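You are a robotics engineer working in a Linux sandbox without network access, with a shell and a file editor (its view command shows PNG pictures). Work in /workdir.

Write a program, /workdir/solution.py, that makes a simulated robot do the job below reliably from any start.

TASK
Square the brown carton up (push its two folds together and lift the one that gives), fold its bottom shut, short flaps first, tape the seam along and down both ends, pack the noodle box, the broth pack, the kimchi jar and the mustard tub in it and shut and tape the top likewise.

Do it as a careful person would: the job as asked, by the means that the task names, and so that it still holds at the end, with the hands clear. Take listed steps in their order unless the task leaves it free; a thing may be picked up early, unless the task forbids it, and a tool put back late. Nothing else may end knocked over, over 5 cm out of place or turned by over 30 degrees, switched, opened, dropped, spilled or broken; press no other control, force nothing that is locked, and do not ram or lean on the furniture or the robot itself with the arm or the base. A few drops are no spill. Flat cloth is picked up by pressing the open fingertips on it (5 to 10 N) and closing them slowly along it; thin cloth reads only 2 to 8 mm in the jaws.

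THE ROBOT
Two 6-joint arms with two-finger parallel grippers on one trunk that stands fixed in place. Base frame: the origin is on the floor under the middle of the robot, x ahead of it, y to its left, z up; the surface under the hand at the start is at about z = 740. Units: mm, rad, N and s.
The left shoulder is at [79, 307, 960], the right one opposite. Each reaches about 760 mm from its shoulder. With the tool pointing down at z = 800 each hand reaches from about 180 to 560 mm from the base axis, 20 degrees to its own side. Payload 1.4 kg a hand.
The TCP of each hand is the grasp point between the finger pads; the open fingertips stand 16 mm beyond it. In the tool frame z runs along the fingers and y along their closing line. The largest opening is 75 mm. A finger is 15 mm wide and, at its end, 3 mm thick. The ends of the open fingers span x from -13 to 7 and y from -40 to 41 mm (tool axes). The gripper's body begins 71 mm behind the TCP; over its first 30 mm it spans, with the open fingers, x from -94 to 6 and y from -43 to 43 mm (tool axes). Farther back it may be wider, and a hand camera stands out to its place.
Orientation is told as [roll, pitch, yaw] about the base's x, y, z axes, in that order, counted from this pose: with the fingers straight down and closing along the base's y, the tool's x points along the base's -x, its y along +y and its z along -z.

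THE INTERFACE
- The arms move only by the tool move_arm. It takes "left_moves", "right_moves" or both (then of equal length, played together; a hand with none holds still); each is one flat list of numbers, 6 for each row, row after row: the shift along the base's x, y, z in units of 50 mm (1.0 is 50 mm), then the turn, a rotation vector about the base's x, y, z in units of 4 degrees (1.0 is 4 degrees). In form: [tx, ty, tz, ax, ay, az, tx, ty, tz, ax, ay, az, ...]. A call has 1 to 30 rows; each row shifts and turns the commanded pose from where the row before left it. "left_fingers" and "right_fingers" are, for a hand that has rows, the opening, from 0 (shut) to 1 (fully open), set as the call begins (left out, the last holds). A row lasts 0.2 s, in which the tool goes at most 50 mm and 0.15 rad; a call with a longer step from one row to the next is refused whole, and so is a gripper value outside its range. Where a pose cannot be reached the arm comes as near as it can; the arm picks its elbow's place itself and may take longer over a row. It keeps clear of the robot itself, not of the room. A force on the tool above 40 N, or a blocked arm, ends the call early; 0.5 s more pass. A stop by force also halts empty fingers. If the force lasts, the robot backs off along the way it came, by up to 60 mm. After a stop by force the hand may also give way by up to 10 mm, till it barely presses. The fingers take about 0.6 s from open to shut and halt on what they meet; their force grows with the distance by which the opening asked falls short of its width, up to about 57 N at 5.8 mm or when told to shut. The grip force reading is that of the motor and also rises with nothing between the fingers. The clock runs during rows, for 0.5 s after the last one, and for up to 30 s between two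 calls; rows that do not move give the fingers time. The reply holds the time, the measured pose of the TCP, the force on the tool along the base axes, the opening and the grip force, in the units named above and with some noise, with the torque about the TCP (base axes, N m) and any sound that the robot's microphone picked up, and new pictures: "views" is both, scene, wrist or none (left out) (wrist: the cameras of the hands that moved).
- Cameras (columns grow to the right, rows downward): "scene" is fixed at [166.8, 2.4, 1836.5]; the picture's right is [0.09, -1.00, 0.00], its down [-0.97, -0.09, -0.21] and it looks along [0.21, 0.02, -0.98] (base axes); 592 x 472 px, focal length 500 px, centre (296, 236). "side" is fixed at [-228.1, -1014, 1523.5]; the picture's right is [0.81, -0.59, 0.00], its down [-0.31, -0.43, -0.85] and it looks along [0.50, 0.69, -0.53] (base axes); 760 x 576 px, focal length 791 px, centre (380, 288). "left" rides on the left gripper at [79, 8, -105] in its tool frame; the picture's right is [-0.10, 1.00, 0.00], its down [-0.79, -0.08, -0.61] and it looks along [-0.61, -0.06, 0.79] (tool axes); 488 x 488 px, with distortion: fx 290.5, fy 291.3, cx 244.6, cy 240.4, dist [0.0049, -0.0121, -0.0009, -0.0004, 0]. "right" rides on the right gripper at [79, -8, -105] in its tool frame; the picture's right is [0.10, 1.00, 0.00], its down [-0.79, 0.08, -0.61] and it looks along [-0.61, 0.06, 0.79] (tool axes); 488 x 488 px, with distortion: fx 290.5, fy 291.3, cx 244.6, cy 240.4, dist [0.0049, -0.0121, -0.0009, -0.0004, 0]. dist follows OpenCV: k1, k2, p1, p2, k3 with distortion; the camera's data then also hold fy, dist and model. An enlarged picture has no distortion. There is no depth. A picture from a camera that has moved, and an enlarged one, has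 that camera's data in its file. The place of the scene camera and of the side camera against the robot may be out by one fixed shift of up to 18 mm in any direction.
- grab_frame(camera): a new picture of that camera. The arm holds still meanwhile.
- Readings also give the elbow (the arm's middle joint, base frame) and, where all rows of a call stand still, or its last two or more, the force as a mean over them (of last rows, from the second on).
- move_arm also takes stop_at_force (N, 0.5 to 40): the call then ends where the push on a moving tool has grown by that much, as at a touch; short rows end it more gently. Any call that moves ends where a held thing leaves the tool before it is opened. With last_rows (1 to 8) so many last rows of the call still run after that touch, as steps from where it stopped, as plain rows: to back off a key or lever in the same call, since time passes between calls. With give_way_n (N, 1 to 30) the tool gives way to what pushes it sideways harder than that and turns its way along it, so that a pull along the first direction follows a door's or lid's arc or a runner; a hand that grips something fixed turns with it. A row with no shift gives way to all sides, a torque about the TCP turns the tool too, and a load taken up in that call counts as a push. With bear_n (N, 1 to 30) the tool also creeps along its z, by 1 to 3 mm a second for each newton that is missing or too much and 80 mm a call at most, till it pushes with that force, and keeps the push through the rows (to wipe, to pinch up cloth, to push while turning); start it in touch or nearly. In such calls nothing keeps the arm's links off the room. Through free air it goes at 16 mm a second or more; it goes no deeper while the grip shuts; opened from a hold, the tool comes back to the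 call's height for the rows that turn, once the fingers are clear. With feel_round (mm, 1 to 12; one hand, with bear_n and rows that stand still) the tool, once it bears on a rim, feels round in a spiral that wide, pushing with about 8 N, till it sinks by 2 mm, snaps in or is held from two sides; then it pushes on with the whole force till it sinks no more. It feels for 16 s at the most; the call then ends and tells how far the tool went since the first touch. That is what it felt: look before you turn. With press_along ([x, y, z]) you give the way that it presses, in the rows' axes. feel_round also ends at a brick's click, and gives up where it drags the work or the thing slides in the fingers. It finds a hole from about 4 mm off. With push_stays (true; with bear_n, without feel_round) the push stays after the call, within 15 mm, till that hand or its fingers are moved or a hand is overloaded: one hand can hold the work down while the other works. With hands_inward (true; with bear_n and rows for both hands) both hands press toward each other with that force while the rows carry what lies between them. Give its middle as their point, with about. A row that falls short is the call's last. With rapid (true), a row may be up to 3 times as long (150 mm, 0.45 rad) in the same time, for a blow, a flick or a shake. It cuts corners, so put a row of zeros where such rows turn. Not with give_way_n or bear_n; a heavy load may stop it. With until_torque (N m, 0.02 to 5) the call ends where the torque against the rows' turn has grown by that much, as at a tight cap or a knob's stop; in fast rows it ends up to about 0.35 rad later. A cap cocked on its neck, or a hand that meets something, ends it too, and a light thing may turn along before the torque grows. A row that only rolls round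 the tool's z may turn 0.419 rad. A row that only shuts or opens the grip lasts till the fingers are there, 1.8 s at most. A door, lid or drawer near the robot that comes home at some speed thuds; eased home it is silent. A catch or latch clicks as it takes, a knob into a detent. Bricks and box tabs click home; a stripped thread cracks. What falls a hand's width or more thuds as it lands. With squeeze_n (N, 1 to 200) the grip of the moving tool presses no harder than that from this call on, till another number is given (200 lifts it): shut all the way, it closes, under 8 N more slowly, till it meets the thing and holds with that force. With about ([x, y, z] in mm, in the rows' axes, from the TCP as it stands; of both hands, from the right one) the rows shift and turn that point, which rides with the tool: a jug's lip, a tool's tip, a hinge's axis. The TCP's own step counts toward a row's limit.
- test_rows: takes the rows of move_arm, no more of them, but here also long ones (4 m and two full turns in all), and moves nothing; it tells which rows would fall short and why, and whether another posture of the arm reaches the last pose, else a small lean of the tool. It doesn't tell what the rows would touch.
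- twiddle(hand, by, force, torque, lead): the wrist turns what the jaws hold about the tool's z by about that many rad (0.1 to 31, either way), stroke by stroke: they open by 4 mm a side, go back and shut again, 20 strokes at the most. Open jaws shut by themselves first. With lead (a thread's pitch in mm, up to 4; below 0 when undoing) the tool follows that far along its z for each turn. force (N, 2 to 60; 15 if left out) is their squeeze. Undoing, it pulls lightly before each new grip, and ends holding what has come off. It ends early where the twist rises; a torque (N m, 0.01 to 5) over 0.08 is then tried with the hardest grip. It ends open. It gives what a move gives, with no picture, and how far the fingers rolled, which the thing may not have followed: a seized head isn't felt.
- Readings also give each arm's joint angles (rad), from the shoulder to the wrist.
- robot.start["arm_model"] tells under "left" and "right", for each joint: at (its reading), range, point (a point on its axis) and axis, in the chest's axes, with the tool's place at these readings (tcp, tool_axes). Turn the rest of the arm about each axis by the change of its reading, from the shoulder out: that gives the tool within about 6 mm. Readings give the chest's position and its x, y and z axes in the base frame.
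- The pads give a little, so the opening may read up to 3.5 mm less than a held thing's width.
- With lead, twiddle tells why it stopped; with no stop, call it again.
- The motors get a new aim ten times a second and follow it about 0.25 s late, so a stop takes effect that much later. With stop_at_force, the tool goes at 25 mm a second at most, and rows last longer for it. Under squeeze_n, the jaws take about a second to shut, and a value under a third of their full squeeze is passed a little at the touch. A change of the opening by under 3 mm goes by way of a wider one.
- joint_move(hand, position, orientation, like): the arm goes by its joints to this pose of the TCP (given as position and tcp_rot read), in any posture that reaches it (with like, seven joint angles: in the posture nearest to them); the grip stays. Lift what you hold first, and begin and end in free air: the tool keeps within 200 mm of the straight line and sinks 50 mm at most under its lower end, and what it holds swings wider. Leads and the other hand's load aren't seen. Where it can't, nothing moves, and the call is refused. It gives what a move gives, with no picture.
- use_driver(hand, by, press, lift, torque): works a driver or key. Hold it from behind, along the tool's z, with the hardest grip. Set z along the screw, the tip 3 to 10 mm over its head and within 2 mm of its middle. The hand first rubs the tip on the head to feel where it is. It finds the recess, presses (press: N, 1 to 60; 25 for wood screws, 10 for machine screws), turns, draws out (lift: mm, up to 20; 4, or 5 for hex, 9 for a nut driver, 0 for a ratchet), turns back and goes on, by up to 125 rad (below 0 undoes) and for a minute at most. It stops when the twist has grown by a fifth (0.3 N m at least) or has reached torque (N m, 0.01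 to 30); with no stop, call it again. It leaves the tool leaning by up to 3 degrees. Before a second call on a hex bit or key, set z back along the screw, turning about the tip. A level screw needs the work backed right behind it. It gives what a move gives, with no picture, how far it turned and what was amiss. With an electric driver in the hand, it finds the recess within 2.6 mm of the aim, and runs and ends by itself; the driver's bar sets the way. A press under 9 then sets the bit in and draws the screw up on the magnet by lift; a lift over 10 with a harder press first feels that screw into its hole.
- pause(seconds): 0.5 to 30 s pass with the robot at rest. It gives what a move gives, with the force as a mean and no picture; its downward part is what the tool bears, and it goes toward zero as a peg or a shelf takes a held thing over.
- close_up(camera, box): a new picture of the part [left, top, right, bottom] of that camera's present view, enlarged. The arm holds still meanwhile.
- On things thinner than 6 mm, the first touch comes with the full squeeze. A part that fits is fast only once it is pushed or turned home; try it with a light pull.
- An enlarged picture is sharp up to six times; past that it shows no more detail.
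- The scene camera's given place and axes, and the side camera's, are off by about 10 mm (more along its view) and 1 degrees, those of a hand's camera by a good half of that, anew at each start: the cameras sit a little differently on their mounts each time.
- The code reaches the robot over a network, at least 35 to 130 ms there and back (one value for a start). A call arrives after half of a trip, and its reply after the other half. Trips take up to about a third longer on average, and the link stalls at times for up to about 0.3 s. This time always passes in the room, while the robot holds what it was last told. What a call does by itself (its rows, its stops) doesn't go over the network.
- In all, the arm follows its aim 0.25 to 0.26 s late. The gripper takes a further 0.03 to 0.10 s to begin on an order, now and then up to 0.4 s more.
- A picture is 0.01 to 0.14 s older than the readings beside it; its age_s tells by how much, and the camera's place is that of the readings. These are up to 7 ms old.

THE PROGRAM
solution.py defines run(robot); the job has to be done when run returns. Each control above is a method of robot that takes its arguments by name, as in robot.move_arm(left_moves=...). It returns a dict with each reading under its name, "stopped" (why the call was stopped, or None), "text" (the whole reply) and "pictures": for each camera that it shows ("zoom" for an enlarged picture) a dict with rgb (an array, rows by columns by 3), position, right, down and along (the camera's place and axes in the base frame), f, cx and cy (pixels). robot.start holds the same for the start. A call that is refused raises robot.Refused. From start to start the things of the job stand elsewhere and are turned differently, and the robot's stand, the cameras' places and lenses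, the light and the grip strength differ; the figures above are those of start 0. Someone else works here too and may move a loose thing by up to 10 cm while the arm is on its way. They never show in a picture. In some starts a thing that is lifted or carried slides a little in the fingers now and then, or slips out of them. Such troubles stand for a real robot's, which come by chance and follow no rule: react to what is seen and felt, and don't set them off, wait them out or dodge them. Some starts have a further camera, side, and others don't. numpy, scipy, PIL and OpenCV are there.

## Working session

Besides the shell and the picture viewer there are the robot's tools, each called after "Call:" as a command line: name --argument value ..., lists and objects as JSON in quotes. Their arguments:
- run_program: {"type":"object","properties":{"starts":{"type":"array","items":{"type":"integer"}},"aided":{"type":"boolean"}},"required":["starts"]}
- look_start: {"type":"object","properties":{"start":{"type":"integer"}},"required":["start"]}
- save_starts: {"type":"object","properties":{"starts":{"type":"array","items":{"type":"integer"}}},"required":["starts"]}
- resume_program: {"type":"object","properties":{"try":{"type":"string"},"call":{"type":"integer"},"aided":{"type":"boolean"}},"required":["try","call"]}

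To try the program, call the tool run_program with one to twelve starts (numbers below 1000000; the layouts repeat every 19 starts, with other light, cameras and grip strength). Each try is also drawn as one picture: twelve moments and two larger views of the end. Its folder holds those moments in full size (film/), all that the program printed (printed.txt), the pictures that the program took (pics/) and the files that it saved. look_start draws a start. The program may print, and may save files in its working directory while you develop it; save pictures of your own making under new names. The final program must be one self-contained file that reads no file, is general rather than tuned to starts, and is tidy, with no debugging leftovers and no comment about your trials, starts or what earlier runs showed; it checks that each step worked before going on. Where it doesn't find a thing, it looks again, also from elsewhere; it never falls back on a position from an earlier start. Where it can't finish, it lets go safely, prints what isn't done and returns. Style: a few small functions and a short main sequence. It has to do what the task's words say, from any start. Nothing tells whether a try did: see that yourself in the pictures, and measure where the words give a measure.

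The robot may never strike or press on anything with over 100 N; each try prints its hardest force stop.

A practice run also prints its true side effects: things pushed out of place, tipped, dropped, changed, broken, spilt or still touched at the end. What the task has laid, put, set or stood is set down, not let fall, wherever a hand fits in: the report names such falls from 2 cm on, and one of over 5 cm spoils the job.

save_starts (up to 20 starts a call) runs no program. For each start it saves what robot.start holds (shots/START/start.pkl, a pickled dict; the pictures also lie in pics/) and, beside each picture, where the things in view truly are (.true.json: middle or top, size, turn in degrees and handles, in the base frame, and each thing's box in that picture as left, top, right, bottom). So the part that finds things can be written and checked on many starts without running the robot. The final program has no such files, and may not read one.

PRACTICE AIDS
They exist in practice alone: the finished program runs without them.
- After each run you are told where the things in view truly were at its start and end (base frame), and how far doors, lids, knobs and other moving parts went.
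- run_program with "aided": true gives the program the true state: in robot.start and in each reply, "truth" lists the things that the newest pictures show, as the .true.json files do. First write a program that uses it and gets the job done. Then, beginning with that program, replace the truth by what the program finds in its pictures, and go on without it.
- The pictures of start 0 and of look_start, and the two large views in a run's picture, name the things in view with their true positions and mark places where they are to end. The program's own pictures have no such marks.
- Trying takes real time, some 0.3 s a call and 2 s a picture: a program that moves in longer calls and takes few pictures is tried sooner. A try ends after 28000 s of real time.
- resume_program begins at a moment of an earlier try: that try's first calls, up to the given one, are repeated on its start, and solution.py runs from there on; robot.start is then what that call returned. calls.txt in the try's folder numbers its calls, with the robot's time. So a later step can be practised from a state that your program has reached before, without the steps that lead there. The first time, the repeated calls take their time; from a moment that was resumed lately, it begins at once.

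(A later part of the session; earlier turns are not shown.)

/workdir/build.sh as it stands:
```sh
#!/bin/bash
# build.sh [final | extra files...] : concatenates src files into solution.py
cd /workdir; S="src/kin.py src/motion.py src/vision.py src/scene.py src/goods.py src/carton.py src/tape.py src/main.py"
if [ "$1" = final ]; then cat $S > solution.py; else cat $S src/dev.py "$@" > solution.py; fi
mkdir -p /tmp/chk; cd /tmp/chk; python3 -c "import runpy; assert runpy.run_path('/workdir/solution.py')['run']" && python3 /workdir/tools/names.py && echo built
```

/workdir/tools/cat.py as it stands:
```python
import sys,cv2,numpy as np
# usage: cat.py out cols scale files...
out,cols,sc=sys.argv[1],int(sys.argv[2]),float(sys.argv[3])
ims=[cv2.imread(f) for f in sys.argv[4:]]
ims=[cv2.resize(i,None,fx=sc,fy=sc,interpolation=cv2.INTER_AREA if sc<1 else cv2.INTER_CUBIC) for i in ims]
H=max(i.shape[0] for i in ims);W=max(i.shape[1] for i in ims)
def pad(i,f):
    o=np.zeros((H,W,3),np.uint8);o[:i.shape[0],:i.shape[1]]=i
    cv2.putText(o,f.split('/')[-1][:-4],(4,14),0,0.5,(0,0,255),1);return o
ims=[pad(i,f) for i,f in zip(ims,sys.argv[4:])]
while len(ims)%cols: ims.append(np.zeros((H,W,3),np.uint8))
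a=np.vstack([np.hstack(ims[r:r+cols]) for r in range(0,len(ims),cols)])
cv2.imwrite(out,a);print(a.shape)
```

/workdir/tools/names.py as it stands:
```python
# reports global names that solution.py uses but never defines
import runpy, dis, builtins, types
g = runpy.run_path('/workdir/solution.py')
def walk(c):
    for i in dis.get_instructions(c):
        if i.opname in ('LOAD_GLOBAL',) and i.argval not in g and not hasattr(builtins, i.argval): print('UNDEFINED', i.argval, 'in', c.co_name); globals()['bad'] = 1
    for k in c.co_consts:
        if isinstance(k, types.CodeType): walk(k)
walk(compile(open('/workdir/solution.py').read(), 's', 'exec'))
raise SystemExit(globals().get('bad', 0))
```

Call:
run_program --starts '[75,50]' --aided true

```text
start 75: the program ran to its end; ended at 251 s after 107 calls; force stops 0; side effects: none; picture: runs/083_start75/film.png
truly, at the start (base frame, mm): brown carton middle [286.0, -141.0, 742.0], turned -59.0 degrees; noodle box middle [278.0, 154.0, 757.0], turned 15.0 degrees; brown carton inside top [244.0, -167.0, 818.0], turned -59.0 degrees; broth pack middle [210.0, 42.0, 772.0], turned 109.0 degrees; kimchi jar middle [428.0, 83.0, 770.0], turned 166.0 degrees; mustard tub middle [452.0, 171.0, 760.0], turned -173.0 degrees; brown carton back wall middle [364.0, -269.0, 751.0], turned to 178.0 degrees (shut 90.0, open 0.0); brown carton back top flap middle [444.0, -221.0, 751.0], turned to 0.0 degrees (shut 90.0, open 0.0); brown carton front top flap middle [366.0, -92.0, 742.0], turned to 0.0 degrees (shut 90.0, open 0.0); brown carton left wall middle [268.0, -111.0, 748.0], turned to 2.0 degrees (shut 90.0, open 0.0); brown carton right wall middle [382.0, -299.0, 744.0], turned to 2.0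 degrees (shut 90.0, open 0.0); brown carton left top flap middle [345.0, -64.0, 748.0], turned to 0.0 degrees (shut 90.0, open 0.0); brown carton back bottom flap middle [283.0, -318.0, 751.0], turned to 0.0 degrees (shut 90.0, open 0.0); brown carton front bottom flap middle [206.0, -189.0, 742.0], turned to 0.0 degrees (shut 90.0, open 0.0); brown carton right bottom flap middle [305.0, -346.0, 744.0], turned to -0.0 degrees (shut 90.0, open 0.0); brown carton left bottom flap middle [191.0, -157.0, 748.0], turned to 0.0 degrees (shut 90.0, open 0.0)
truly, at the end (base frame, mm): brown carton middle [313.0, -159.0, 871.0], turned -90.0 degrees; noodle box middle [278.0, 154.0, 757.0], turned 15.0 degrees; brown carton inside top [390.0, -159.0, 921.0], turned -90.0 degrees; broth pack middle [210.0, 42.0, 772.0], turned 109.0 degrees; kimchi jar middle [384.0, 227.0, 770.0], turned 167.0 degrees; mustard tub middle [452.0, 171.0, 760.0], turned -173.0 degrees; tie ring middle [258.0, 485.0, 746.0], turned -45.0 degrees; red tape gun middle [340.0, -480.0, 769.0], turned 13.0 degrees; brown carton right bottom flap middle [390.0, -273.0, 961.0], turned to 0.0 degrees (shut 90.0, open 0.0); brown carton right wall middle [390.0, -273.0, 871.0], turned to 88.9 degrees (shut 90.0, open 0.0); splash pan middle [275.0, 310.0, 749.0], turned -78.0 degrees; brown carton front bottom flap middle [313.0, -159.0, 965.0], turned to 0.1 degrees (shut 90.0, open 0.0); cup washer foot middle [435.0, 435.0, 759.0], turned -90.0 degrees; brown carton right top flap middle [390.0, -273.0, 782.0], turned to 0.0 degrees (shut 90.0, open 0.0); pickled radish pot middle [155.0, -845.0, 763.0], turned -90.0 degrees; bean sprout pot middle [245.0, -845.0, 763.0], turned -90.0 degrees
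truly, parts that move: brown carton back wall turns from 90 (shut) to 0 (open) degrees: 178 at the start, 45 to 178 on the way, 91.1 at the end; brown carton back top flap turns from 90 (shut) to 0 (open) degrees: 0 at the start, 0 to 4 on the way, 1.3 at the end; brown carton front top flap turns from 90 (shut) to 0 (open) degrees: 0 at the start, -0.1 to 1.3 on the way, 1.3 at the end; brown carton left wall turns from 90 (shut) to 0 (open) degrees: 2 at the start, 2 to 135 on the way, 88.9 at the end; brown carton right wall turns from 90 (shut) to 0 (open) degrees: 2 at the start, 2 to 135 on the way, 88.9 at the end; brown carton left top flap turns from 90 (shut) to 0 (open) degrees: 0 at the start, 0 to 0.4 on the way, 0.3 at the end; brown carton back bottom flap turns from 90 (shut) to 0 (open) degrees: 0 at the start, -33.8 to 11.8 on the way, 1.7 at the end; brown carton front bottom flap turns from 90 (shut) to 0 (open) degrees: 0 at the start, 0 to 0.1 on the way, 0.1 at the end

start 50: the program ran to its end; ended at 251 s after 109 calls; force stops 0; side effects: none; picture: runs/083_start50/film.png
truly, at the start (base frame, mm): brown carton middle [523.0, -176.0, 742.0], turned -90.0 degrees; noodle box middle [423.0, 11.0, 757.0], turned -6.0 degrees; brown carton inside top [473.0, -177.0, 818.0], turned -90.0 degrees; broth pack middle [664.0, 64.0, 772.0], turned -131.0 degrees; kimchi jar middle [407.0, 102.0, 770.0], turned -3.0 degrees; mustard tub middle [571.0, 69.0, 760.0], turned -36.0 degrees; brown carton front bottom flap middle [429.0, -177.0, 742.0], turned to 0.0 degrees (shut 90.0, open 0.0); brown carton left bottom flap middle [433.0, -142.0, 748.0], turned to 0.0 degrees (shut 90.0, open 0.0); tie ring middle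 [408.0, 435.0, 746.0], turned -45.0 degrees; brown carton back bottom flap middle [430.0, -327.0, 751.0], turned to 0.0 degrees (shut 90.0, open 0.0); brown carton left wall middle [523.0, -141.0, 748.0], turned to 2.0 degrees (shut 90.0, open 0.0); splash pan middle [425.0, 260.0, 749.0], turned -78.0 degrees; brown carton back wall middle [524.0, -326.0, 751.0], turned to 178.0 degrees (shut 90.0, open 0.0); brown carton left top flap middle [613.0, -141.0, 748.0], turned to 0.0 degrees (shut 90.0, open 0.0); brown carton front top flap middle [617.0, -176.0, 742.0], turned to 0.0 degrees (shut 90.0, open 0.0); cup washer foot middle [585.0, 385.0, 759.0], turned -90.0 degrees
truly, at the end (base frame, mm): brown carton middle [337.0, -137.0, 871.0], turned -89.0 degrees; noodle box middle [557.0, 168.0, 757.0], turned 85.0 degrees; brown carton inside top [413.0, -136.0, 921.0], turned -89.0 degrees; broth pack middle [664.0, 64.0, 772.0], turned -131.0 degrees; kimchi jar middle [407.0, 102.0, 770.0], turned -3.0 degrees; mustard tub middle [472.0, 150.0, 760.0], turned -36.0 degrees; tie ring middle [408.0, 435.0, 746.0], turned -45.0 degrees; brown carton right bottom flap middle [414.0, -252.0, 961.0], turned to -0.0 degrees (shut 90.0, open 0.0); brown carton right wall middle [414.0, -252.0, 871.0], turned to 86.8 degrees (shut 90.0, open 0.0); brown carton front bottom flap middle [337.0, -137.0, 965.0], turned to 0.6 degrees (shut 90.0, open 0.0); brown carton right top flap middle [414.0, -252.0, 782.0], turned to -0.0 degrees (shut 90.0, open 0.0); red tape gun middle [509.0, -515.0, 769.0], turned -4.0 degrees; splash pan middle [425.0, 260.0, 749.0], turned -78.0 degrees
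truly, parts that move: brown carton front bottom flap turns from 90 (shut) to 0 (open) degrees: 0 at the start, 0 to 0.6 on the way, 0.6 at the end; brown carton left bottom flap turns from 90 (shut) to 0 (open) degrees: 0 at the start, 0 to 0 on the way, 0 at the end; brown carton back bottom flap turns from 90 (shut) to 0 (open) degrees: 0 at the start, -35.7 to 6.9 on the way, -1.6 at the end; brown carton left wall turns from 90 (shut) to 0 (open) degrees: 2 at the start, 2 to 135 on the way, 86.8 at the end; brown carton back wall turns from 90 (shut) to 0 (open) degrees: 178 at the start, 45 to 178 on the way, 93.2 at the end; brown carton left top flap turns from 90 (shut) to 0 (open) degrees: 0 at the start, 0 to 0 on the way, 0 at the end; brown carton front top flap turns from 90 (shut) to 0 (open) degrees: 0 at the start, 0 to 3.9 on the way, 1.2 at the end; brown carton back top flap turns from 90 (shut) to 0 (open) degrees: 0 at the start, 0 to 4 on the way, 1 at the end
```

```bash
cd /workdir && grep -h WL runs/083_start*/log.txt; ls runs/083_start75/ runs/083_start75/pics | head -60; cat pv.sh
```

```text
WL left 13.1 F(583,-309,740|86) scene F(519,-249,740|91) F(583,-309,740|87)
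WL right 4.2 F(533,-249,740|93) scene F(519,-249,740|91) F(533,-249,740|93)
WL left 5.0 F(457,-156,740|87) scene F(426,-111,740|86) 
WL right 3.7 F(438,-98,740|87) scene F(426,-111,740|86) 
WL left 4.5 F(440,-193,740|91) scene F(412,-139,740|91) 
WL right 9.2 F(421,-132,740|92) scene F(412,-139,740|91) 
WL left 10.1 F(317,-170,740|123) scene F(320,-200,740|122) F(318,-171,740|123)
WL right 3.5 F(354,-161,740|120) scene F(320,-200,740|122) F(354,-161,740|120)
WL left 8.1 F(391,-143,740|85) scene F(387,-156,740|84) 
WL right 3.0 F(409,-129,740|82) scene F(387,-156,740|84) 
WL left 7.1 F(390,-144,740|91) scene F(386,-151,740|91) 
WL right 9.9 F(412,-137,740|88) scene F(386,-151,740|91) 
runs/083_start75/:
calls.txt
film
film.png
log.txt
moves.txt
pics
printed.txt
s01_tips.jpg
s02_red.jpg
s03_wl.jpg
s04_wl.jpg
s05_kim.jpg
s06_kim.jpg
s07_box.jpg
s08_box.jpg
s09_box.jpg
s10_wl.jpg
s11_wl.jpg
s12_box.jpg
s13_wl.jpg
s14_wl.jpg
solution.py

runs/083_start75/pics:
000_left.json
000_left.png
000_right.json
000_right.png
000_scene.json
000_scene.png
000_side.json
000_side.png
002_scene.json
002_scene.png
006_scene.json
006_scene.png
011_scene.json
011_scene.png
013_right.json
013_right.png
017_left.json
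017_left.png
021_right.json
021_right.png
026_left.json
026_left.png
028_left.json
028_left.png
042_scene.json
042_scene.png
052_scene.json
052_scene.png
103_scene.json
103_scene.png
105_left.json
105_left.png
109_right.json
109_right.png
124_scene.json
#!/bin/bash
# pv.sh cols scale start:glob ... : montage of saved pictures of the newest runs
cd /workdir; c=$1; s=$2; shift 2; f=""; for a in "$@"; do d=$(ls -d runs/*_start${a%%:*} | tail -1); f="$f $(ls $d/${a#*:})"; done; python3 tools/cat.py view/a.png $c $s $f
```

```bash
cd /workdir && cat src/carton.py src/tape.py
```

```text
# ---------------------------------------------------------------- making the carton

def choose_station(scene):
    """Where the carton is to stand: between the table's edge and the leaflet, clear of the gun, and within reach."""
    def x_of(line):
        return line.origin[0] + (line.origin[1] + 150) * line.along[1]

    x = max(x_of(scene.edge) + 125, np.clip(x_of(scene.leaflet) - 150, 370, 400))
    reach = SHOULDER['left'][1] - np.sqrt(580 ** 2 - (x - SHOULDER['left'][0]) ** 2)
    scene.station = Frame(x, max(reach, scene.carton.origin[1] - 20, scene.gun.home.world(Gun.ROLL)[1] + 260), 90)


def drag(scene, goal):
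    """Slide the flat carton to a goal, with a fingertip of each hand pressing on it."""
    rig, flat = scene.rig, scene.carton
    spots = {hand: vec(125 * hand.sign, np.clip((flat.at(125 * hand.sign)[0] - 340) / -flat.across[0], -105, 0), 9)
             for hand in rig.hands}

    def on_card(hand, share, lift, pull=0):
        P, ahead = (flat.toward(goal, k).world(spots[hand]) + lift * Z for k in (share, share + 0.1))
        R = hand.leaned(P, aim(slant(hand.outward(P), 15 * (hand.sign > 0)), -hand.outward(P)))
        return hand.pose(P, R, pull * unit(ahead - P))

    rig.gather(on_card, (0, 130), 0, 0)
    rig.both(on_card, (0, 16))
    rig.both(on_card, *[(0, 16)] * 14, *[(k / 6, 16, 3.5) for k in range(7)], (1, 16),
             speed=75, bear_n=6, press_along=DOWNWARD)
    rig.play({hand: [(hand.p + 40 * Z, hand.R)] for hand in rig.hands})
    rig.sync()
    rig.both(on_card, (1, 130))
    scene.carton = goal


def lay_ready(scene):
    """Make room round the flat carton and lay it straight before the station."""
    x, y, _ = scene.station.origin
    goal = Frame(x, max(scene.carton.origin[1], y - 105, scene.gun.home.world(Gun.ROLL)[1] + 322), 90)
    for _ in range(4):
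        flat = scene.carton
        left, near, _ = goal.local(flat.origin)
        ready = -14 < left < 28 and abs(near) < 24 and abs(flat.azimuth - 90) < 6
        end = flat if ready else goal
        fold = end.moved(FLAT.size[0] / 2)
        swept = [Zone(flat.toward(end, k / 3), *FLAT.size[:2], margin=15) for k in range(4)]
        opened = [Zone(fold.moved(b=-25), 150, 190), Zone(fold.moved(-sidestep(scene, end)), 210, 290)]
        clear(scene, swept + opened + [turning_zone(scene)], within=0 if ready else 8)
        if ready:
            return scene.carton
        drag(scene, goal.moved(4))
        scene.find_carton()
    raise Failed('the flat carton would not slide into place')


def sidestep(scene, flat):
    """How far the carton is pulled to the right while it opens."""
    return np.clip(flat.origin[1] + SHORT / 2 - scene.station.origin[1], 0, 90)


def opening(hand, fold, R, side, deg, squeeze, down=0, ahead=0):
    """The aim that holds the carton's right fold, which lay at fold, opened by an angle."""
    P = fold + SHORT * ((cos(2) - cos(deg)) * side + (sin(deg) - sin(2)) * Z)
    diagonal = unit((LONG + SHORT * cos(deg)) * side - SHORT * sin(deg) * Z)
    return hand.pose(P, R, squeeze * diagonal - down * Z + ahead * side)


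def pry(hand, post, table, R, side):
    """Push the right fold toward the post and lift it till it gives; gives where it lay.
    Pushed too low, the carton rises shut; too high, the finger slips over the fold."""
    def advance(*angles, speed=40):
        hand.go(*[opening(hand, fold, R, side, deg, np.interp(deg, (20, 40), (22, 7))) for deg in angles], speed=speed)
        return (hand.where() - fold) @ side

    height, step, last = 9.0, 2.2, 0
    for _ in range(6):
        hand.settle(table + height * Z, R)
        while (post - hand.where()) @ side > 392:
            hand.touch(((post - hand.where()) @ side - 345) * side, 3)
        fold = hand.where()
        held = (post - fold) @ side > 355 and advance(2) < 32 and advance(4, 7, 12, 20, speed=20) < 50
        if held and advance(25, 30, 35, 40, 45) > 46:
            return fold
        table = table + ((post - table) @ side - 402) * side
        if held:
            advance(35, 25, 15, 8, 2)
        else:
            hand.go(hand.pose(hand.where() + 20 * Z, R), hand.pose(table + 45 * Z, R), speed=100)
        way = 1 if held else -1
        step /= 2 if way == -last else 1
        height, last = height + way * step, way
    raise Failed('neither fold would give')


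def square_up(scene):
    """The left hand stands as a post at one fold; the right one pushes the other fold against it and lifts it."""
    flat, rig = lay_ready(scene), scene.rig
    left, right, side = rig.left, rig.right, flat.along
    axes = {hand: aim(-0.3 * flat.across - 0.38 * hand.sign * side - 0.85 * Z, flat.across) for hand in rig.hands}

    def beside(hand, height):
        return hand.pose(flat.at(hand.sign * (FLAT.size[0] / 2 + 17), 0, height), axes[hand])

    def opened(*how):
        return opening(right, fold, axes[right], side, *how)

    rig.gather(beside, [150], 4, 0)
    rig.both(beside, [24])
    table = right.lower(40, 5)
    right.leave(20 * Z)
    left.lower(40, 5)
    post = left.lower(15, 15, push_stays=True)
    check(max(table[2], post[2]) < TABLE + 22, 'the fingers did not meet the table')
    fold = pry(right, post, table, axes[right], side)
    right.go(*[opened(deg, 7) for deg in range(50, 71, 5)], speed=60)
    left.leave(20 * Z)
    step = -sidestep(scene, flat) * side
    rig.play({hand: [(hand.p + step, hand.R)] for hand in rig.hands}, speed=60)
    fold = fold + step
    right.go(*[opened(deg, 5, (deg - 70) * 0.4) for deg in range(75, 91, 5)], speed=60)
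    left.leave(25 * side + 40 * Z)
    left.shift(100 * side + 120 * Z)
    right.go(*[opened(deg, 0, 8 - (deg - 90) / 12.5, (140 - deg) / 20) for deg in range(95, 136, 5)], speed=60)
    for deg in (140, 145):
        if right.read('force')[2] < 17:
            right.go(opened(deg, 0, 4), speed=60)
    rig.pause(8)
    right.go(*[opened(deg, 0, np.interp(deg, (90, 135), (0, 5))) for deg in range(140, 89, -5)], speed=60)
    right.leave(60 * Z - 30 * side)
    scene.carton = Frame(*(fold + (SHORT + LONG / 2) * side)[:2], flat.azimuth)


def stand_up(scene, height):
    """Pinch the lying carton's upper near flap and stand the carton on its far end, at the station."""
    clear(scene, [turning_zone(scene)])
    hand, tube, half = scene.rig.left, scene.carton, (height + FLAP) / 2
    first, last = tube.origin + half * X, scene.station.origin - OUTER_SHORT / 2 * X

    def axes(pitch):
        ahead = turn(Y, pitch) @ X
        return aim(ahead - Y, ahead + Y)

    def tipped(share, body, pitch, lift):
        hinge = first + share * (last - first) + turn(Y, body) @ vec(-height, 0, 155) + lift * Z
        pinch = hinge - 52 * turn(Y, pitch) @ X + np.interp(body, (60, 80), (45, 58)) * Y
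        return hand.pose(pinch, axes(pitch), point=TCP)

    P, back = tube.at(45, half, 155) + turn(Y, 45) @ vec(15, 0, 19), -60 * axes(45)[:, 2]
    hand.go(*hand.route(P + back, axes(45), P[2] + 70, TCP), jaws=OPENING)
    hand.go(hand.pose(P, axes(45), point=TCP), speed=100)
    hand.go(tipped(0, 8, 45, 0), jaws=0, speed=70, squeeze_n=200)
    hand.go(tipped(0.36, 20, 45, 8), tipped(0.7, 35, 48, 20), tipped(1, 55, 68, 20), speed=120)
    hand.go(tipped(1, 60, 72, 0), tipped(1, 70, 78, -1), tipped(1, 80, 81, -1), tipped(1, 90, 84, 0), speed=70)
    hand.grip(38)
    hand.leave(-70 * hand.R[:, 2])
    hand.go(*hand.rise(TABLE + height + FLAP + 30))
    scene.carton = scene.station


def fold_short_flaps(scene, height):
    """Each hand bends a short flap far past level and holds it there, so that it springs back to about level."""
    rig, top = scene.rig, scene.carton.moved(z=height)

    def on_flap(hand, deg, r=56):
        out = hand.sign * top.along
        normal = cos(deg) * out + sin(deg) * Z
        P = top.at(hand.sign * (LONG / 2 - r * sin(deg)), 0, r * cos(deg) - CARD) + 8 * normal
        lean, ahead = np.interp(deg, (0, 90, 135, 160), (42, 40, 30, 18)), np.interp(deg, (-25, 40), (12, 3))
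        z = slant(-out, lean, -top.across, ahead)
        return hand.pose(P, aim(z, out), -np.interp(deg, (-5, 15), (0, 3)) * normal)

    rig.gather(on_flap, (-30, 115), 49, 49)
    rig.both(on_flap, (-30, 62), [0], [20], [40], [65], [90], speed=80)
    rig.both(on_flap, [110], [130], [145], [156], stop_at_force=22)
    rig.pause(8)
    depth = max(top.local(hand.where())[2] for hand in rig.hands)
    rig.both(on_flap, [145], [130], [110], [90], [45], (10, 110), (-20, 130), speed=120)
    check(depth < -35, 'a short flap would not go in')
    scene.find_carton(folded(height, 0, 0) + folded(height, -8, -8))


def fold_long_flaps(scene, height):
    """Each hand in turn bends a long flap level, so that it stays leaning in, while the other backs the carton up."""
    turn_to(scene, height, 90, 6, leeway=6)
    rig, top = scene.rig, scene.carton.moved(z=height)
    steps = (-7, 56), (0, 56, 3), (15, 55, 6), (42, 50, 6), (48, 30, 6), (46, 8, 7), (45, -3, 8)

    def on_flap(hand, inward, above, force=0, away=0):
        out, deg = -hand.sign * top.across, azimuth_of((abs(above), max(inward + 7, 0)))
        P = top.at(z=above) + (SHORT / 2 - inward) * out + away * (top.along if hand.sign > 0 else Z / 3)
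        if hand.sign > 0:
            P = P + max(-7 - inward, 0) * out
            z = slant(-top.along, np.interp(deg, (0, 90), (64, 50)), out, np.interp(deg, (0, 60), (3, -10)))
        else:
            z = slant(-out, np.interp(deg, (0, 60), (38 if above > 0 else 32, 50)))
        return hand.pose(P, aim(z, top.across), -force * (cos(deg) * out + sin(deg) * Z))

    rig.gather(on_flap, (-35, 70, 0, 150), 0, OPENING)
    for hand, other, low, aside in ((rig.right, rig.left, 16, 30), (rig.left, rig.right, -18, 0)):
        rig.play({hand: [on_flap(hand, -30, 56)],
                  other: [on_flap(other, -25, z, 0, aside) for z in (56, low)]}, speed=150)
        rig.play({hand: [on_flap(hand, *step) for step in steps],
                  other: [on_flap(other, -7, low, force, aside) for force in (0, 3, 4.5, 3, 1, 0, 0)]}, speed=60)
        rig.pause(3)
        reached = top.local(hand.where())[2]
        rig.play({hand: [on_flap(hand, *step) for step in ((40, 30, 2), (25, 55), (5, 80), (-25, 80))],
                  other: [on_flap(other, -25, z, 0, aside) for z in (low, 56, 80)]}, speed=120)
        check(reached < 27, 'a long flap would not go down')
    rig.both(on_flap, (-10, 110, 0, 100))
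    found = scene.find_carton(folded(height, 49, 49), folded(height, 0, 49), folded(height, 49, 0))
    check(abs(top.local(found.origin)[1]) < 35, 'a long flap would not give')


def swivel(scene, height, goal, force):
    """Squeeze the carton's ends between the fingertips and turn it on the table to a goal."""
    clear(scene, [turning_zone(scene)])
    rig, start = scene.rig, scene.carton

    def at_end(hand, share, gap, push=0, z=-25):
        box = start.toward(goal, share)
        lean, ahead = (31, 15) if hand.sign > 0 else np.array([25, 22]) + (box.azimuth - 90) / 55 * vec(-7.5, 30)
        fingers = slant(-hand.sign * box.along, lean, -box.across, ahead)
        R = turn(fingers, 25 * (hand.sign > 0)) @ aim(fingers, box.across)
        return hand.pose(box.at(hand.sign * (116 + gap), 0, height + z), R, -hand.sign * push * box.along)

    rig.gather(at_end, (0, 45, 0, 90), 0, 0)
    rig.squeeze(at_end, [0], [[k / 6] for k in range(1, 7)], force, 90)
    rig.both(at_end, (1, 45, 0, 90))
    scene.carton = goal


def turn_to(scene, height, azimuth, force, leeway=0):
    """Bring the carton onto the station at an azimuth; each new try allows a little more."""
    goal = scene.station.moved(by=azimuth - 90)
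    for k in range(leeway, leeway + 5):
        off = azimuth - scene.carton.azimuth
        if scene.carton.distance(goal) < 18 + 3 * k and abs(off) < 3.5 + k:
            return
        if k < leeway + 4:
            attempt(scene, swivel, height, goal.moved(by=np.clip(off, -2, 2)), force)
            scene.find_carton()
    raise Failed('the carton would not turn')


def lay_down(scene):
    """Lift the carton by two fingertips near its near wall, so that it swings onto its far wall, and set it down."""
    turn_to(scene, UPTURNED, 91, 6)
    rig, box = scene.rig, scene.carton

    def pivot(hand, share, across, z, pitch, gap, push):
        place = box.toward(scene.station, share)
        ahead = cos(pitch) * -place.across - sin(pitch) * Z
        fingers = cos(36) * ahead - hand.sign * sin(36) * place.along
        R = turn(fingers, -25 * hand.sign) @ aim(fingers, np.cross(place.along, ahead))
        return hand.pose(place.at(hand.sign * (116 + gap), across, z), R, -hand.sign * push * place.along)

    rig.gather(pivot, (0, 20, 250, 55, 45, 0), 0, 0)
    steps = [(0, 17, 161, 64), (0.5, 24, 186, 78), (1, 20, 174, 88),
             (1, 18, 136, 88), (1, 0, 120, 95), (1, -22, 99, 100)]
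    rig.squeeze(pivot, (0, 20, 132, 55), steps, 10, 80)
    rig.both(pivot, (1, -22, 250, 75, 50, 0))
    scene.carton = scene.station.moved(b=25)


def turn_over(scene):
    """Lay the carton on its side and stand it on its taped bottom, as far as the camera shows that to be needed."""
    on_side, on_end = lying(UPRIGHT), standing(UPRIGHT + FLAP)
    for _ in range(2 * TRIES + 1):
        if scene.state is on_side:
            if abs(scene.carton.azimuth - 90) > 14:
                turn_to(scene, OUTER_SHORT, 90, 6, leeway=7)
            attempt(scene, stand_up, UPRIGHT)
            scene.find_carton(on_end, on_side)
        elif scene.is_shut():
            attempt(scene, lay_down)
            scene.find_carton(on_side, on_end)
        else:
            return
    raise Failed('the carton would not turn over')


# ---------------------------------------------------------------- taping

class Gun:
    """The tape gun. Its frame starts in the handle, with its length toward the roller."""

    ROLL, ROLLER, WEIGHT_AT, HALF_WIDTH, RADIUS = vec(130, 26, 0), vec(234, -35, 29), vec(118, 10, 29), 23, 10
    CARRY = vec(25, 0, 27), DOWN
    WORK = vec(50, 0, 27), aim(vec(0.4, 0, -1), X)

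    def __init__(self, scene):
        self.scene, self.hand, self.grip, self.strip, self.lost = scene, scene.rig.right, None, None, False
        self.place = self.home = self.search(Frame(scene.edge.at(150)[0], scene.carton.origin[1] - 300))
        self.hand.go(*self.hand.rise(960))

    def search(self, near):
        _, found = self.scene.search(self.hand, [GUN], [near.moved(a, b) for b in (0, -120, 120) for a in (0, 120)])
        check(found, 'the tape gun is not in sight')
        return found

    def sight(self, grip, above):
        """Look at the gun from above a grip; gives how far it lies from where it was thought to lie."""
        hand, place = self.hand, self.place
        P, R = place.world(grip[0]) + above * Z, place.axes @ grip[1]
        hand.go(*hand.route(P, R, TABLE + 27 + above, TCP), jaws=OPENING)
        seen = self.scene.close_view(hand).find(GUN, place, 130, 20, 3) or self.search(place)
        self.place = Frame(*seen.origin[:2], seen.azimuth, np.clip(seen.origin[2], TABLE - 2, TABLE + 8))
        return seen.distance(place)

    def seize(self, grip):
        """Close in on the handle by the hand's camera and grip it."""
        hand = self.hand
        check([self.sight(grip, above) for above in (75, 75, 40)][-1] < 15, 'the tape gun is not where it was')
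        if self.grip is None and self.place.distance(self.home) > 35:
            self.home = self.place
        hand.go(self.lying(self.place, grip, 0), jaws=50, speed=80)
        hand.grip(0, rows=5, squeeze_n=200)
        check(17 < hand.width < 27, 'the fingers missed the tape gun')
        self.grip, self.strip = grip, None
        hand.holds, hand.weight, hand.centre = 'tape gun', 3.8, grip[1].T @ (self.WEIGHT_AT - grip[0])

    def lying(self, place, grip, lift):
        P = place.world(grip[0]) + lift * Z
        return self.hand.pose(P, self.hand.leaned(P, place.axes @ grip[1], TCP), point=TCP)

    def release(self):
        """Set the gun down at its place."""
        hand, place = self.hand, self.place
        hand.go(self.lying(place, self.grip, 12), speed=120)
        hand.weight = 0
        hand.go(self.lying(place, self.grip, -1), speed=40)
        hand.grip(60)
        hand.holds = None
        hand.go(self.lying(place, self.grip, 100))

    def lay(self, goal, grip=CARRY):
        """Shift the gun just above the table, and turn it about its roll, mostly toward the end of the way."""
        self.seize(grip)
        start, self.place = self.place, Frame(*goal.origin[:2], goal.azimuth, self.place.origin[2])
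        first, last = start.moved(*self.ROLL), self.place.moved(*self.ROLL)
        twist = last.azimuth - first.azimuth
        way = [first.toward(last, t).moved(by=twist * (t * t - t)) for t in np.linspace(0, 1, 8)]
        self.hand.go(*[self.lying(roll.moved(*-self.ROLL), grip, 14) for roll in way], speed=120)
        self.release()

    def recover(self):
        """Find the gun if it has fallen, and bring it to the ready place with the grip that the wrist can reach."""
        if self.lost:
            ready = self.ready_place()
            self.place = self.search(self.place.moved(*self.WEIGHT_AT[:2] / 2)).facing(ready.azimuth + 30, 360)
            twist = self.place.azimuth - azimuth_of(self.place.origin - SHOULDER['right'])
            self.lay(ready, self.WORK if twist > 95 else self.CARRY)
            self.lost = False

    def ready_place(self):
        """Where the gun must lie for the wrist to grip it the other way round, as taping needs."""
        x, y, _ = self.home.world(self.ROLL) - SHOULDER['right']
        y = min(y + 30, self.scene.station.origin[1] - SHOULDER['right'][1] - 260)
        x = min(x, np.sqrt(480 ** 2 - y ** 2))
        return Frame(*SHOULDER['right'][:2] + (x, y), azimuth_of((x, y)) + 66).moved(*-self.ROLL)

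    def take(self):
        """Pick the gun up for taping."""
        self.recover()
        ready = self.ready_place()
        if self.place.distance(ready) < 40:
            self.sight(self.WORK, 75)
        if self.place.distance(ready) > 40 or not -8 < self.place.azimuth - ready.azimuth < 25:
            self.lay(ready)
        self.seize(self.WORK)
        self.hand.go(self.lying(self.place, self.WORK, 60), self.lying(self.place, self.WORK, 150), speed=150)

    def put_down(self):
        """Take the gun away from the strip that it was laying, if any, and lay it in its place."""
        if self.strip:
            self.hand.go(self.strip.waiting())
            self.hand.go(*self.hand.swing(self.lying(self.place, self.grip, 150)))
        self.release()
        self.hand.go(*self.hand.rise(930))

    def fell(self):
        """The gun has left the fingers, and will be looked for below where it was."""
        self.place = Frame(*self.hand.where(self.hand.centre)[:2], self.place.azimuth).moved(*-self.WEIGHT_AT[:2])
        self.lost = True


class Strip:
    """One strip of tape, laid by feel. Places are the roller's: along the seam, across it and above the hinges."""

    END, TOP, DEPTH = OUTER_LONG / 2 + Gun.RADIUS, CARD + Gun.RADIUS, -48

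    def __init__(self, gun, seam):
        self.hand, self.seam, self.tilt, self.drift = gun.hand, seam, 25, ZERO
        self.rips, self.attached = 0, False
        self.roller = Gun.WORK[1].T @ (Gun.ROLLER - Gun.WORK[0])

    def where(self):
        return self.seam.local(self.hand.where(self.roller))

    def axes(self, tilt):
        """The tool's axes with the gun standing on the seam, its handle leaning ahead by a tilt."""
        self.tilt, along = tilt, self.seam.along
        length, side = -cos(tilt) * Z - sin(tilt) * along, sin(tilt) * Z - cos(tilt) * along
        return np.column_stack([length, side, np.cross(length, side)]) @ Gun.WORK[1]

    def aim(self, place, tilt, push=ZERO):
        return self.hand.pose(self.seam.world(place), self.axes(tilt), self.seam.axes @ push, self.roller)

    def waiting(self):
        return self.aim(vec(-60, 190, 1030 - self.seam.origin[2]), 25)

    def go(self, *steps, speed=70):
        self.hand.go(*[self.aim(vec(*place), tilt) for *place, tilt in steps], speed=speed)

    def feel(self, place, tilt, push, tries=6):
        """From a place on, go the way of a push till the roller meets the carton; gives where."""
        met = self.hand.bear(self.seam.world(place), self.axes(tilt), self.seam.axes @ push, self.roller, tries)
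        return self.seam.local(met)

    def gauge(self, inward, face):
        """Ease off a face of the carton whose place is known, and correct the roller's place in the hand by it."""
        self.hand.go(self.aim(self.where() - self.drift, self.tilt, 2 * inward), speed=60)
        error = np.clip((self.where() - face) @ inward, -30, 30) * inward
        self.roller = self.roller - self.hand.axes.T @ self.seam.axes @ error

    def listen(self):
        """The tape rips off the roll once for each two centimetres that stick; True where it was heard to snap."""
        heard = [sound for sound in self.hand.rig.listen() if sound in ('rip', 'snap')]
        self.rips += heard.count('rip')
        self.attached = heard[-1] == 'rip' if heard else self.attached
        return 'snap' in heard

    def roll(self, steps, inward, force):
        """Roll through places on a face of the carton, pressing on it."""
        start = self.where()
        self.drift = level(self.drift, inward)
        for *place, tilt in steps:
            place = self.where() + level(place - self.where(), inward)
            self.hand.go(self.aim(place - self.drift, tilt, force * inward), speed=60)
            self.drift = np.clip(self.drift + level(self.where() - place, inward) / 2, -15, 15)
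            check(abs((self.where() - start) @ inward) < 30, 'the tape gun ran off the carton')
            check(not self.listen() or self.where()[2] < -30, 'the tape tore')

    def stick(self, steps, inward, force, enough):
        """Roll till enough tape has stuck, if need be again a little to either side."""
        for sidestep in (0, 9, -18):
            if sidestep:
                *first, tilt = steps[0]
                off, self.seam = self.where() - 14 * inward, self.seam.moved(b=sidestep)
                self.go((*off - self.drift, self.tilt), (*off + level(first - off, inward) - self.drift, tilt))
                self.roll(steps[:1], inward, force)
            self.roll(steps, inward, force)
            if self.rips >= enough:
                self.rips = 0
                return
        raise Failed('the tape did not stick')

    def line_up(self):
        """Find the seam: touch the top beside it, and then the long wall twice with the end of the roller."""
        self.go((-72, 52, 75, 18), (-72, 52, 42, 18), speed=180)
        self.feel(vec(-72, 52, 28), 18, -6 * Z)
        self.gauge(-Z, self.TOP * Z)
        touches, beside = [], 150
        self.go((-72, 52, 35, 18), (-72, beside, 35, 20), speed=180)
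        for along in (-72, 55):
            self.go((along, beside, -18, 20), speed=200)
            touches.append(self.feel(vec(along, beside - 16, -18), 20, -2.5 * Y, 5))
            beside = touches[-1][1] + 26
            self.go((along, beside, -18, 20))
        x, y, _ = self.seam.world(np.mean(touches, 0))
        wall = Frame(x, y, self.seam.azimuth + azimuth_of(touches[1] - touches[0]), self.seam.origin[2])
        self.seam = wall.moved(wall.local(self.seam.origin)[0], -Gun.HALF_WIDTH - OUTER_SHORT / 2)

    def up_first_end(self):
        self.go((-165, 125, -18, 12), (-165, 0, self.DEPTH, 10), speed=180)
        self.feel(vec(-140, 0, self.DEPTH), 10, 2.5 * X)
        self.stick([(0, 0, z, 10) for z in (self.DEPTH, *np.linspace(self.DEPTH + 1, -9, 5))], X, 6.5, 2)
        self.gauge(X, -self.END * X)

    def onto_top(self):
        self.go((-130, 0, -5, 10), (-128, 0, 26, 14), (-99, 0, 26, 18), (-99, 0, 15, 18))
        self.drift = ZERO
        self.along_top(-99, -99, -86, -72, enough=2)

    def along_top(self, *places, enough=1):
        self.stick([(along, 0, 0, np.interp(along, (-30, 55, 97), (18, 43, 50))) for along in places], -Z, 6.5, enough)

    def down_last_end(self):
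        self.gauge(-Z, self.TOP * Z)
        for out in (146, 168):
            self.go((self.where()[0], 0, 28, 50), (out, 0, 28, 50), (out, 0, -13, 50))
            self.drift = np.clip(self.where() - (out, 0, -13), -10, 10)
            if self.drift[2] < 5:
                break
        self.feel(vec(self.where()[0] - 8, 0, -13) - self.drift, 50, -1.5 * X, 7)
        for force in (1.5, 3.5):
            self.roll([(0, 0, -13, 50)], -X, force)
        self.stick([(0, 0, z, 50) for z in (*np.linspace(-14, self.DEPTH, 4), self.DEPTH)], -X, 6, 2)

    def cut(self):
        """Tip the gun onto its blade till the tape is heard to snap."""
        for tilt in (44, 36, 28, 20):
            if self.attached:
                self.roll([(0, 0, self.DEPTH, tilt)], -X, 4)

    def withdraw(self):
        """Take the gun off whichever face it is on, and up."""
        place = self.where()
        off = place + 18 * unit(np.r_[place[:2] * (abs(place[:2]) > (100, 80)), 1])
        self.go((*off, self.tilt), (*off[:2], max(off[2], 30), self.tilt),
                (*place[:2], max(off[2], 70), min(self.tilt, 35)), speed=100)


def hold_both_flaps(hand, seam):
    """Press both long flaps shut, one with each finger; gives the push that must be aimed for to hold the carton."""
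    R = aim(slant(-seam.along, 42), seam.along)
    hand.go(*hand.swing(hand.pose(seam.at(20, 0, 110), R)), jaws=OPENING)
    hand.go(*[hand.pose(seam.at(20, 0, z), R, -push * Z) for z, push in ((55, 0), (25, 5), (12, 10))], speed=60)
    push = -(22 - np.clip(hand.read('force')[2] - 13, 0, 14)) * Z
    hand.go(hand.pose(seam.at(20), R, push), jaws=41, speed=25)
    check(-12 < seam.local(hand.where())[2] < 16, 'the long flaps would not shut')
    return push


def change_hold(hand, seam, push):
    """Take the hand off the seam and out of the gun's way; gives the aims that then hold the carton behind the gun."""
    R, P = aim(slant(-seam.along, 42), seam.along), seam.at(-35, -36)
    ways = (turn(Z, azimuth) @ X for azimuth in range(-95, -40, 5))
    Q = next((Q for Q in (aim(slant(way, 46), -way) for way in ways) if hand.reaches(P, Q)), R)
    hand.go(hand.pose(seam.at(20), R), hand.pose(seam.at(20, 0, 35), R), hand.pose(seam.at(0, -90, 40), Q), speed=120)
    return [hand.pose(P + 25 * Z, Q), hand.pose(P + 2 * Z, Q), hand.pose(P, Q, 3 * seam.along + push)]


def lay_strip(rig, strip):
    """Up one end, along the top and down the other end, while the left hand holds the carton."""
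    push = hold_both_flaps(rig.left, strip.seam)
    strip.line_up()
    rig.listen()
    strip.up_first_end()
    strip.onto_top()
    hold = change_hold(rig.left, strip.seam, push)
    for first in (-57, -15, 27):
        strip.along_top(first, first + 14, first + 28)
    rig.left.go(*hold, speed=60)
    strip.along_top(68, 82, 97)
    strip.down_last_end()
    strip.cut()


def tape(scene, height, squeeze):
    """Turn the carton so that the gun's handle will pass the left arm, and tape its seam."""
    turn_to(scene, height, azimuth_of(SHOULDER['left'] - scene.station.origin) + 17, squeeze)
    rig, gun, shut = scene.rig, scene.gun, standing(height + CARD)
    scene.state = shut + folded(height, 49, 49)
    gun.take()
    gun.strip = strip = Strip(gun, scene.carton.moved(z=height))
    rig.right.go(*rig.right.swing(strip.waiting()), speed=150)
    try:
        lay_strip(rig, strip)
    finally:
        strip.withdraw()
        rig.left.relax()
        rig.left.go(*rig.left.rise(TABLE + height + 75), jaws=OPENING, speed=100)
        rig.park(rig.left)
    check(strip.listen() or not strip.attached, 'the tape was not cut')
    persist(scene, put_gun_aside)
    scene.find_carton(shut)
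    check(scene.is_shut(), 'the flaps did not stay shut')


def put_gun_aside(scene):
    gun = scene.gun
    gun.put_down() if gun.hand.holds else gun.recover()


def put_gun_back(scene):
    gun = scene.gun
    gun.recover()
    gun.lay(gun.home)
    gun.sight(gun.CARRY, 75)
    scene.rig.park()
    check(gun.place.distance(gun.home) < 25 and abs(gun.place.azimuth - gun.home.azimuth) < 15,
          'the tape gun is not back in its place')
```

```bash
cd /workdir && ./pv.sh 4 0.7 75:'s*_wl.jpg' 50:'s1*_wl.jpg' && ./build.sh final && wc solution.py && head -210 solution.py
```

```text
(1536, 2048, 3)
built
 1843 11377 89144 solution.py
"""Square up, fold, tape, pack and shut a carton with two arms.

Millimetres, newtons and degrees in the robot's base frame; joint angles are in radians.
"""
import re
from collections import Counter, defaultdict, namedtuple
from itertools import product

import cv2
import numpy as np
from scipy.ndimage import binary_fill_holes, distance_transform_edt, uniform_filter1d
from scipy.optimize import least_squares
from scipy.spatial.transform import Rotation

TABLE = 740.0
X, Y, Z = np.eye(3)
ZERO = np.zeros(3)
DOWN, DOWNWARD = np.diag([-1.0, 1.0, -1.0]), [0, 0, -1]
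RAD = np.pi / 180


class Failed(Exception):
    """A step of the job did not work."""


def check(condition, complaint):
    if not condition:
        raise Failed(complaint)


# ---------------------------------------------------------------- geometry

def vec(*a):
    return np.array(a, float)


def norm(v):
    return np.linalg.norm(v)


def unit(v):
    return np.asarray(v, float) / norm(v)


def sin(deg):
    return np.sin(deg * RAD)


def cos(deg):
    return np.cos(deg * RAD)


def level(v, normal):
    """The part of a vector that lies square to a unit normal."""
    return v - (v @ normal) * normal


def azimuth_of(v):
    return np.arctan2(v[1], v[0]) / RAD


def turn(axis, deg):
    return cv2.Rodrigues(unit(axis) * deg * RAD)[0]


def rotvec(R):
    return Rotation.from_matrix(R).as_rotvec()


def aim(z, x):
    """Tool axes with the fingers along z and the camera's side toward x."""
    z = unit(z)
    x = unit(level(x, z))
    return np.column_stack([x, np.cross(z, x), z])


def slant(toward, by, ahead=X, then=0):
    """Straight down, leaned toward one level direction and then about it toward another."""
    return sin(by) * toward + cos(by) * (sin(then) * ahead - cos(then) * Z)


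def block(length, width, height, at=ZERO):
    return np.array(list(product((-length / 2, length / 2), (-width / 2, width / 2), (0, height)))) + at


def drum(width, height, at=ZERO):
    return np.array([(width / 2 * cos(a), width / 2 * sin(a), z) for a in range(0, 360, 15) for z in (0, height)]) + at


def grid(length, width, step):
    """Level offsets of up to a length and a width either way."""
    return np.array(list(product(np.arange(-length, length + 0.1, step), np.arange(-width, width + 0.1, step), [0])))


class Frame:
    """Where something stands: a point under its middle and the azimuth of its length."""

    def __init__(self, x, y, azimuth=0.0, z=TABLE):
        self.origin, self.azimuth = vec(x, y, z), azimuth
        self.axes = turn(Z, azimuth)
        self.along, self.across = self.axes[:, 0], self.axes[:, 1]

    def at(self, a=0, b=0, z=0):
        return self.origin + self.axes @ vec(a, b, z)

    def world(self, points):
        return self.origin + points @ self.axes.T

    def local(self, points):
        return (points - self.origin) @ self.axes

    def moved(self, a=0, b=0, z=0, by=0):
        x, y, z = self.at(a, b, z)
        return Frame(x, y, self.azimuth + by, z)

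    def facing(self, azimuth, period=180):
        """The same, counted the way round that is nearest to an azimuth."""
        return self.moved(by=period * round((azimuth - self.azimuth) / period))

    def toward(self, other, share):
        return self.moved(*share * self.local(other.origin), by=share * (other.azimuth - self.azimuth))

    def distance(self, other):
        return norm((other.origin - self.origin)[:2])


class Zone:
    """An upright block of space, with its corners rounded by a margin."""

    def __init__(self, frame, length, width, height=500, margin=0):
        self.frame, self.half, self.height, self.margin = frame, vec(length, width) / 2, height, margin

    def gap(self, points):
        local = self.frame.local(points)
        beside = np.linalg.norm(np.maximum(abs(local[:, :2]) - self.half, 0), axis=1) - self.margin
        return np.hypot(np.maximum(beside, 0), np.maximum(local[:, 2] - self.height, 0)).min()


# ---------------------------------------------------------------- the arms

SHOULDER = {'left': vec(60, 300, 960), 'right': vec(60, -300, 960)}
LINKS = [(Z, 20 * X), (Y, 264 * Z), (Y, 252.2 * Z), (Y, 73.9 * Z), (X, ZERO), (Z, vec(44, 0, 166.3))]
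LIMITS = np.array([[-2.5, 2.5], [-1.536, 2.06], [0.38, 2.814], [-1.296, 1.776], [-1.536, 1.536], [-2.06, 2.06]])
STIFFNESS = vec(400, 400, 400, 13, 10.5, 10) * 1000
TCP, TIP = ZERO, vec(-3, 0, 16)
OPENING = 75.0


def chain(side, q):
    """Axis and place of each joint, and the tool's pose, at these joint angles."""
    p, R, hinges = SHOULDER[side], np.eye(3), []
    for (axis, link), angle in zip(LINKS, q):
        hinges.append((R @ axis, p))
        R = R @ turn(axis, angle / RAD)
        p = p + R @ link
    return hinges, (p, R)


def joints(side, p, R):
    """The six joint angles for a tool pose, elbow up; the arm is stretched where the pose is too far."""
    upper, fore, wrist = (link[2] for _, link in LINKS[1:4])
    w = p - R @ LINKS[5][1] - SHOULDER[side]
    L = turn(Z, -azimuth_of(w)) @ R
    pitch = np.arctan2(L[0, 2], L[2, 2]) % (2 * np.pi)
    r = np.hypot(w[0], w[1]) - LINKS[0][1][0] - wrist * np.sin(pitch)
    h = w[2] - wrist * np.cos(pitch)
    bend = np.arccos(np.clip((r * r + h * h - upper ** 2 - fore ** 2) / (2 * upper * fore), -1, 1))
    lift = np.arctan2(r, h) - np.arctan2(fore * np.sin(bend), upper + fore * np.cos(bend))
    across = vec(np.cos(pitch), 0, -np.sin(pitch))
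    roll = np.arctan2(-across @ L[:, 1], across @ L[:, 0])
    return vec(azimuth_of(w) * RAD, lift, bend, pitch - lift - bend, -np.arcsin(L[1, 2]), roll)


def slack(side, p, R):
    """How far (rad) the tightest joint is from its end at this pose; below 0: out of reach."""
    q = joints(side, p, R)
    return min((q - LIMITS[:, 0]).min(), (LIMITS[:, 1] - q).min())


def posture(side, P, R, point=TIP, bend=np.zeros(6), margin=0.05):
    """Joint angles that bring a point of the tool to P and leave room for a bend, with axes as near R as can be."""
    low, high = LIMITS[:, 0] + margin - np.minimum(bend, 0), LIMITS[:, 1] - margin - np.maximum(bend, 0)
    q = joints(side, P - R @ point, R)

    def miss(q):
        p, Q = chain(side, q)[1]
        return np.r_[p + Q @ point - P, 30 * rotvec(Q @ R.T)]

    if np.all((low <= q) & (q <= high)):
        return q
    return least_squares(miss, np.clip(q, low, high), bounds=(low, high), ftol=1e-3).x


def nearest(side, p, R):
    """A pose, or where it is out of reach one near it that is not."""
    return (p, R) if slack(side, p, R) > 0.02 else chain(side, posture(side, p + R @ TIP, R, margin=0.02))[1]


SHORTFALL = re.compile(r'(\w+) hand out of reach.*?row (\d+).*?short by ([\d.]+) mm')


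class Hand:
    """One arm. Its joints are springs, so it is aimed past where it is to be by what its loads bend it.

    An aim is a pair of the TCP's position and axes; p and R are the last one given.
    """

    def __init__(self, rig, side):
        self.rig, self.side, self.sign = rig, side, 1 if side == 'left' else -1
        self.weight, self.centre, self.mount, self.table = 0.0, TCP, ZERO, TABLE
```

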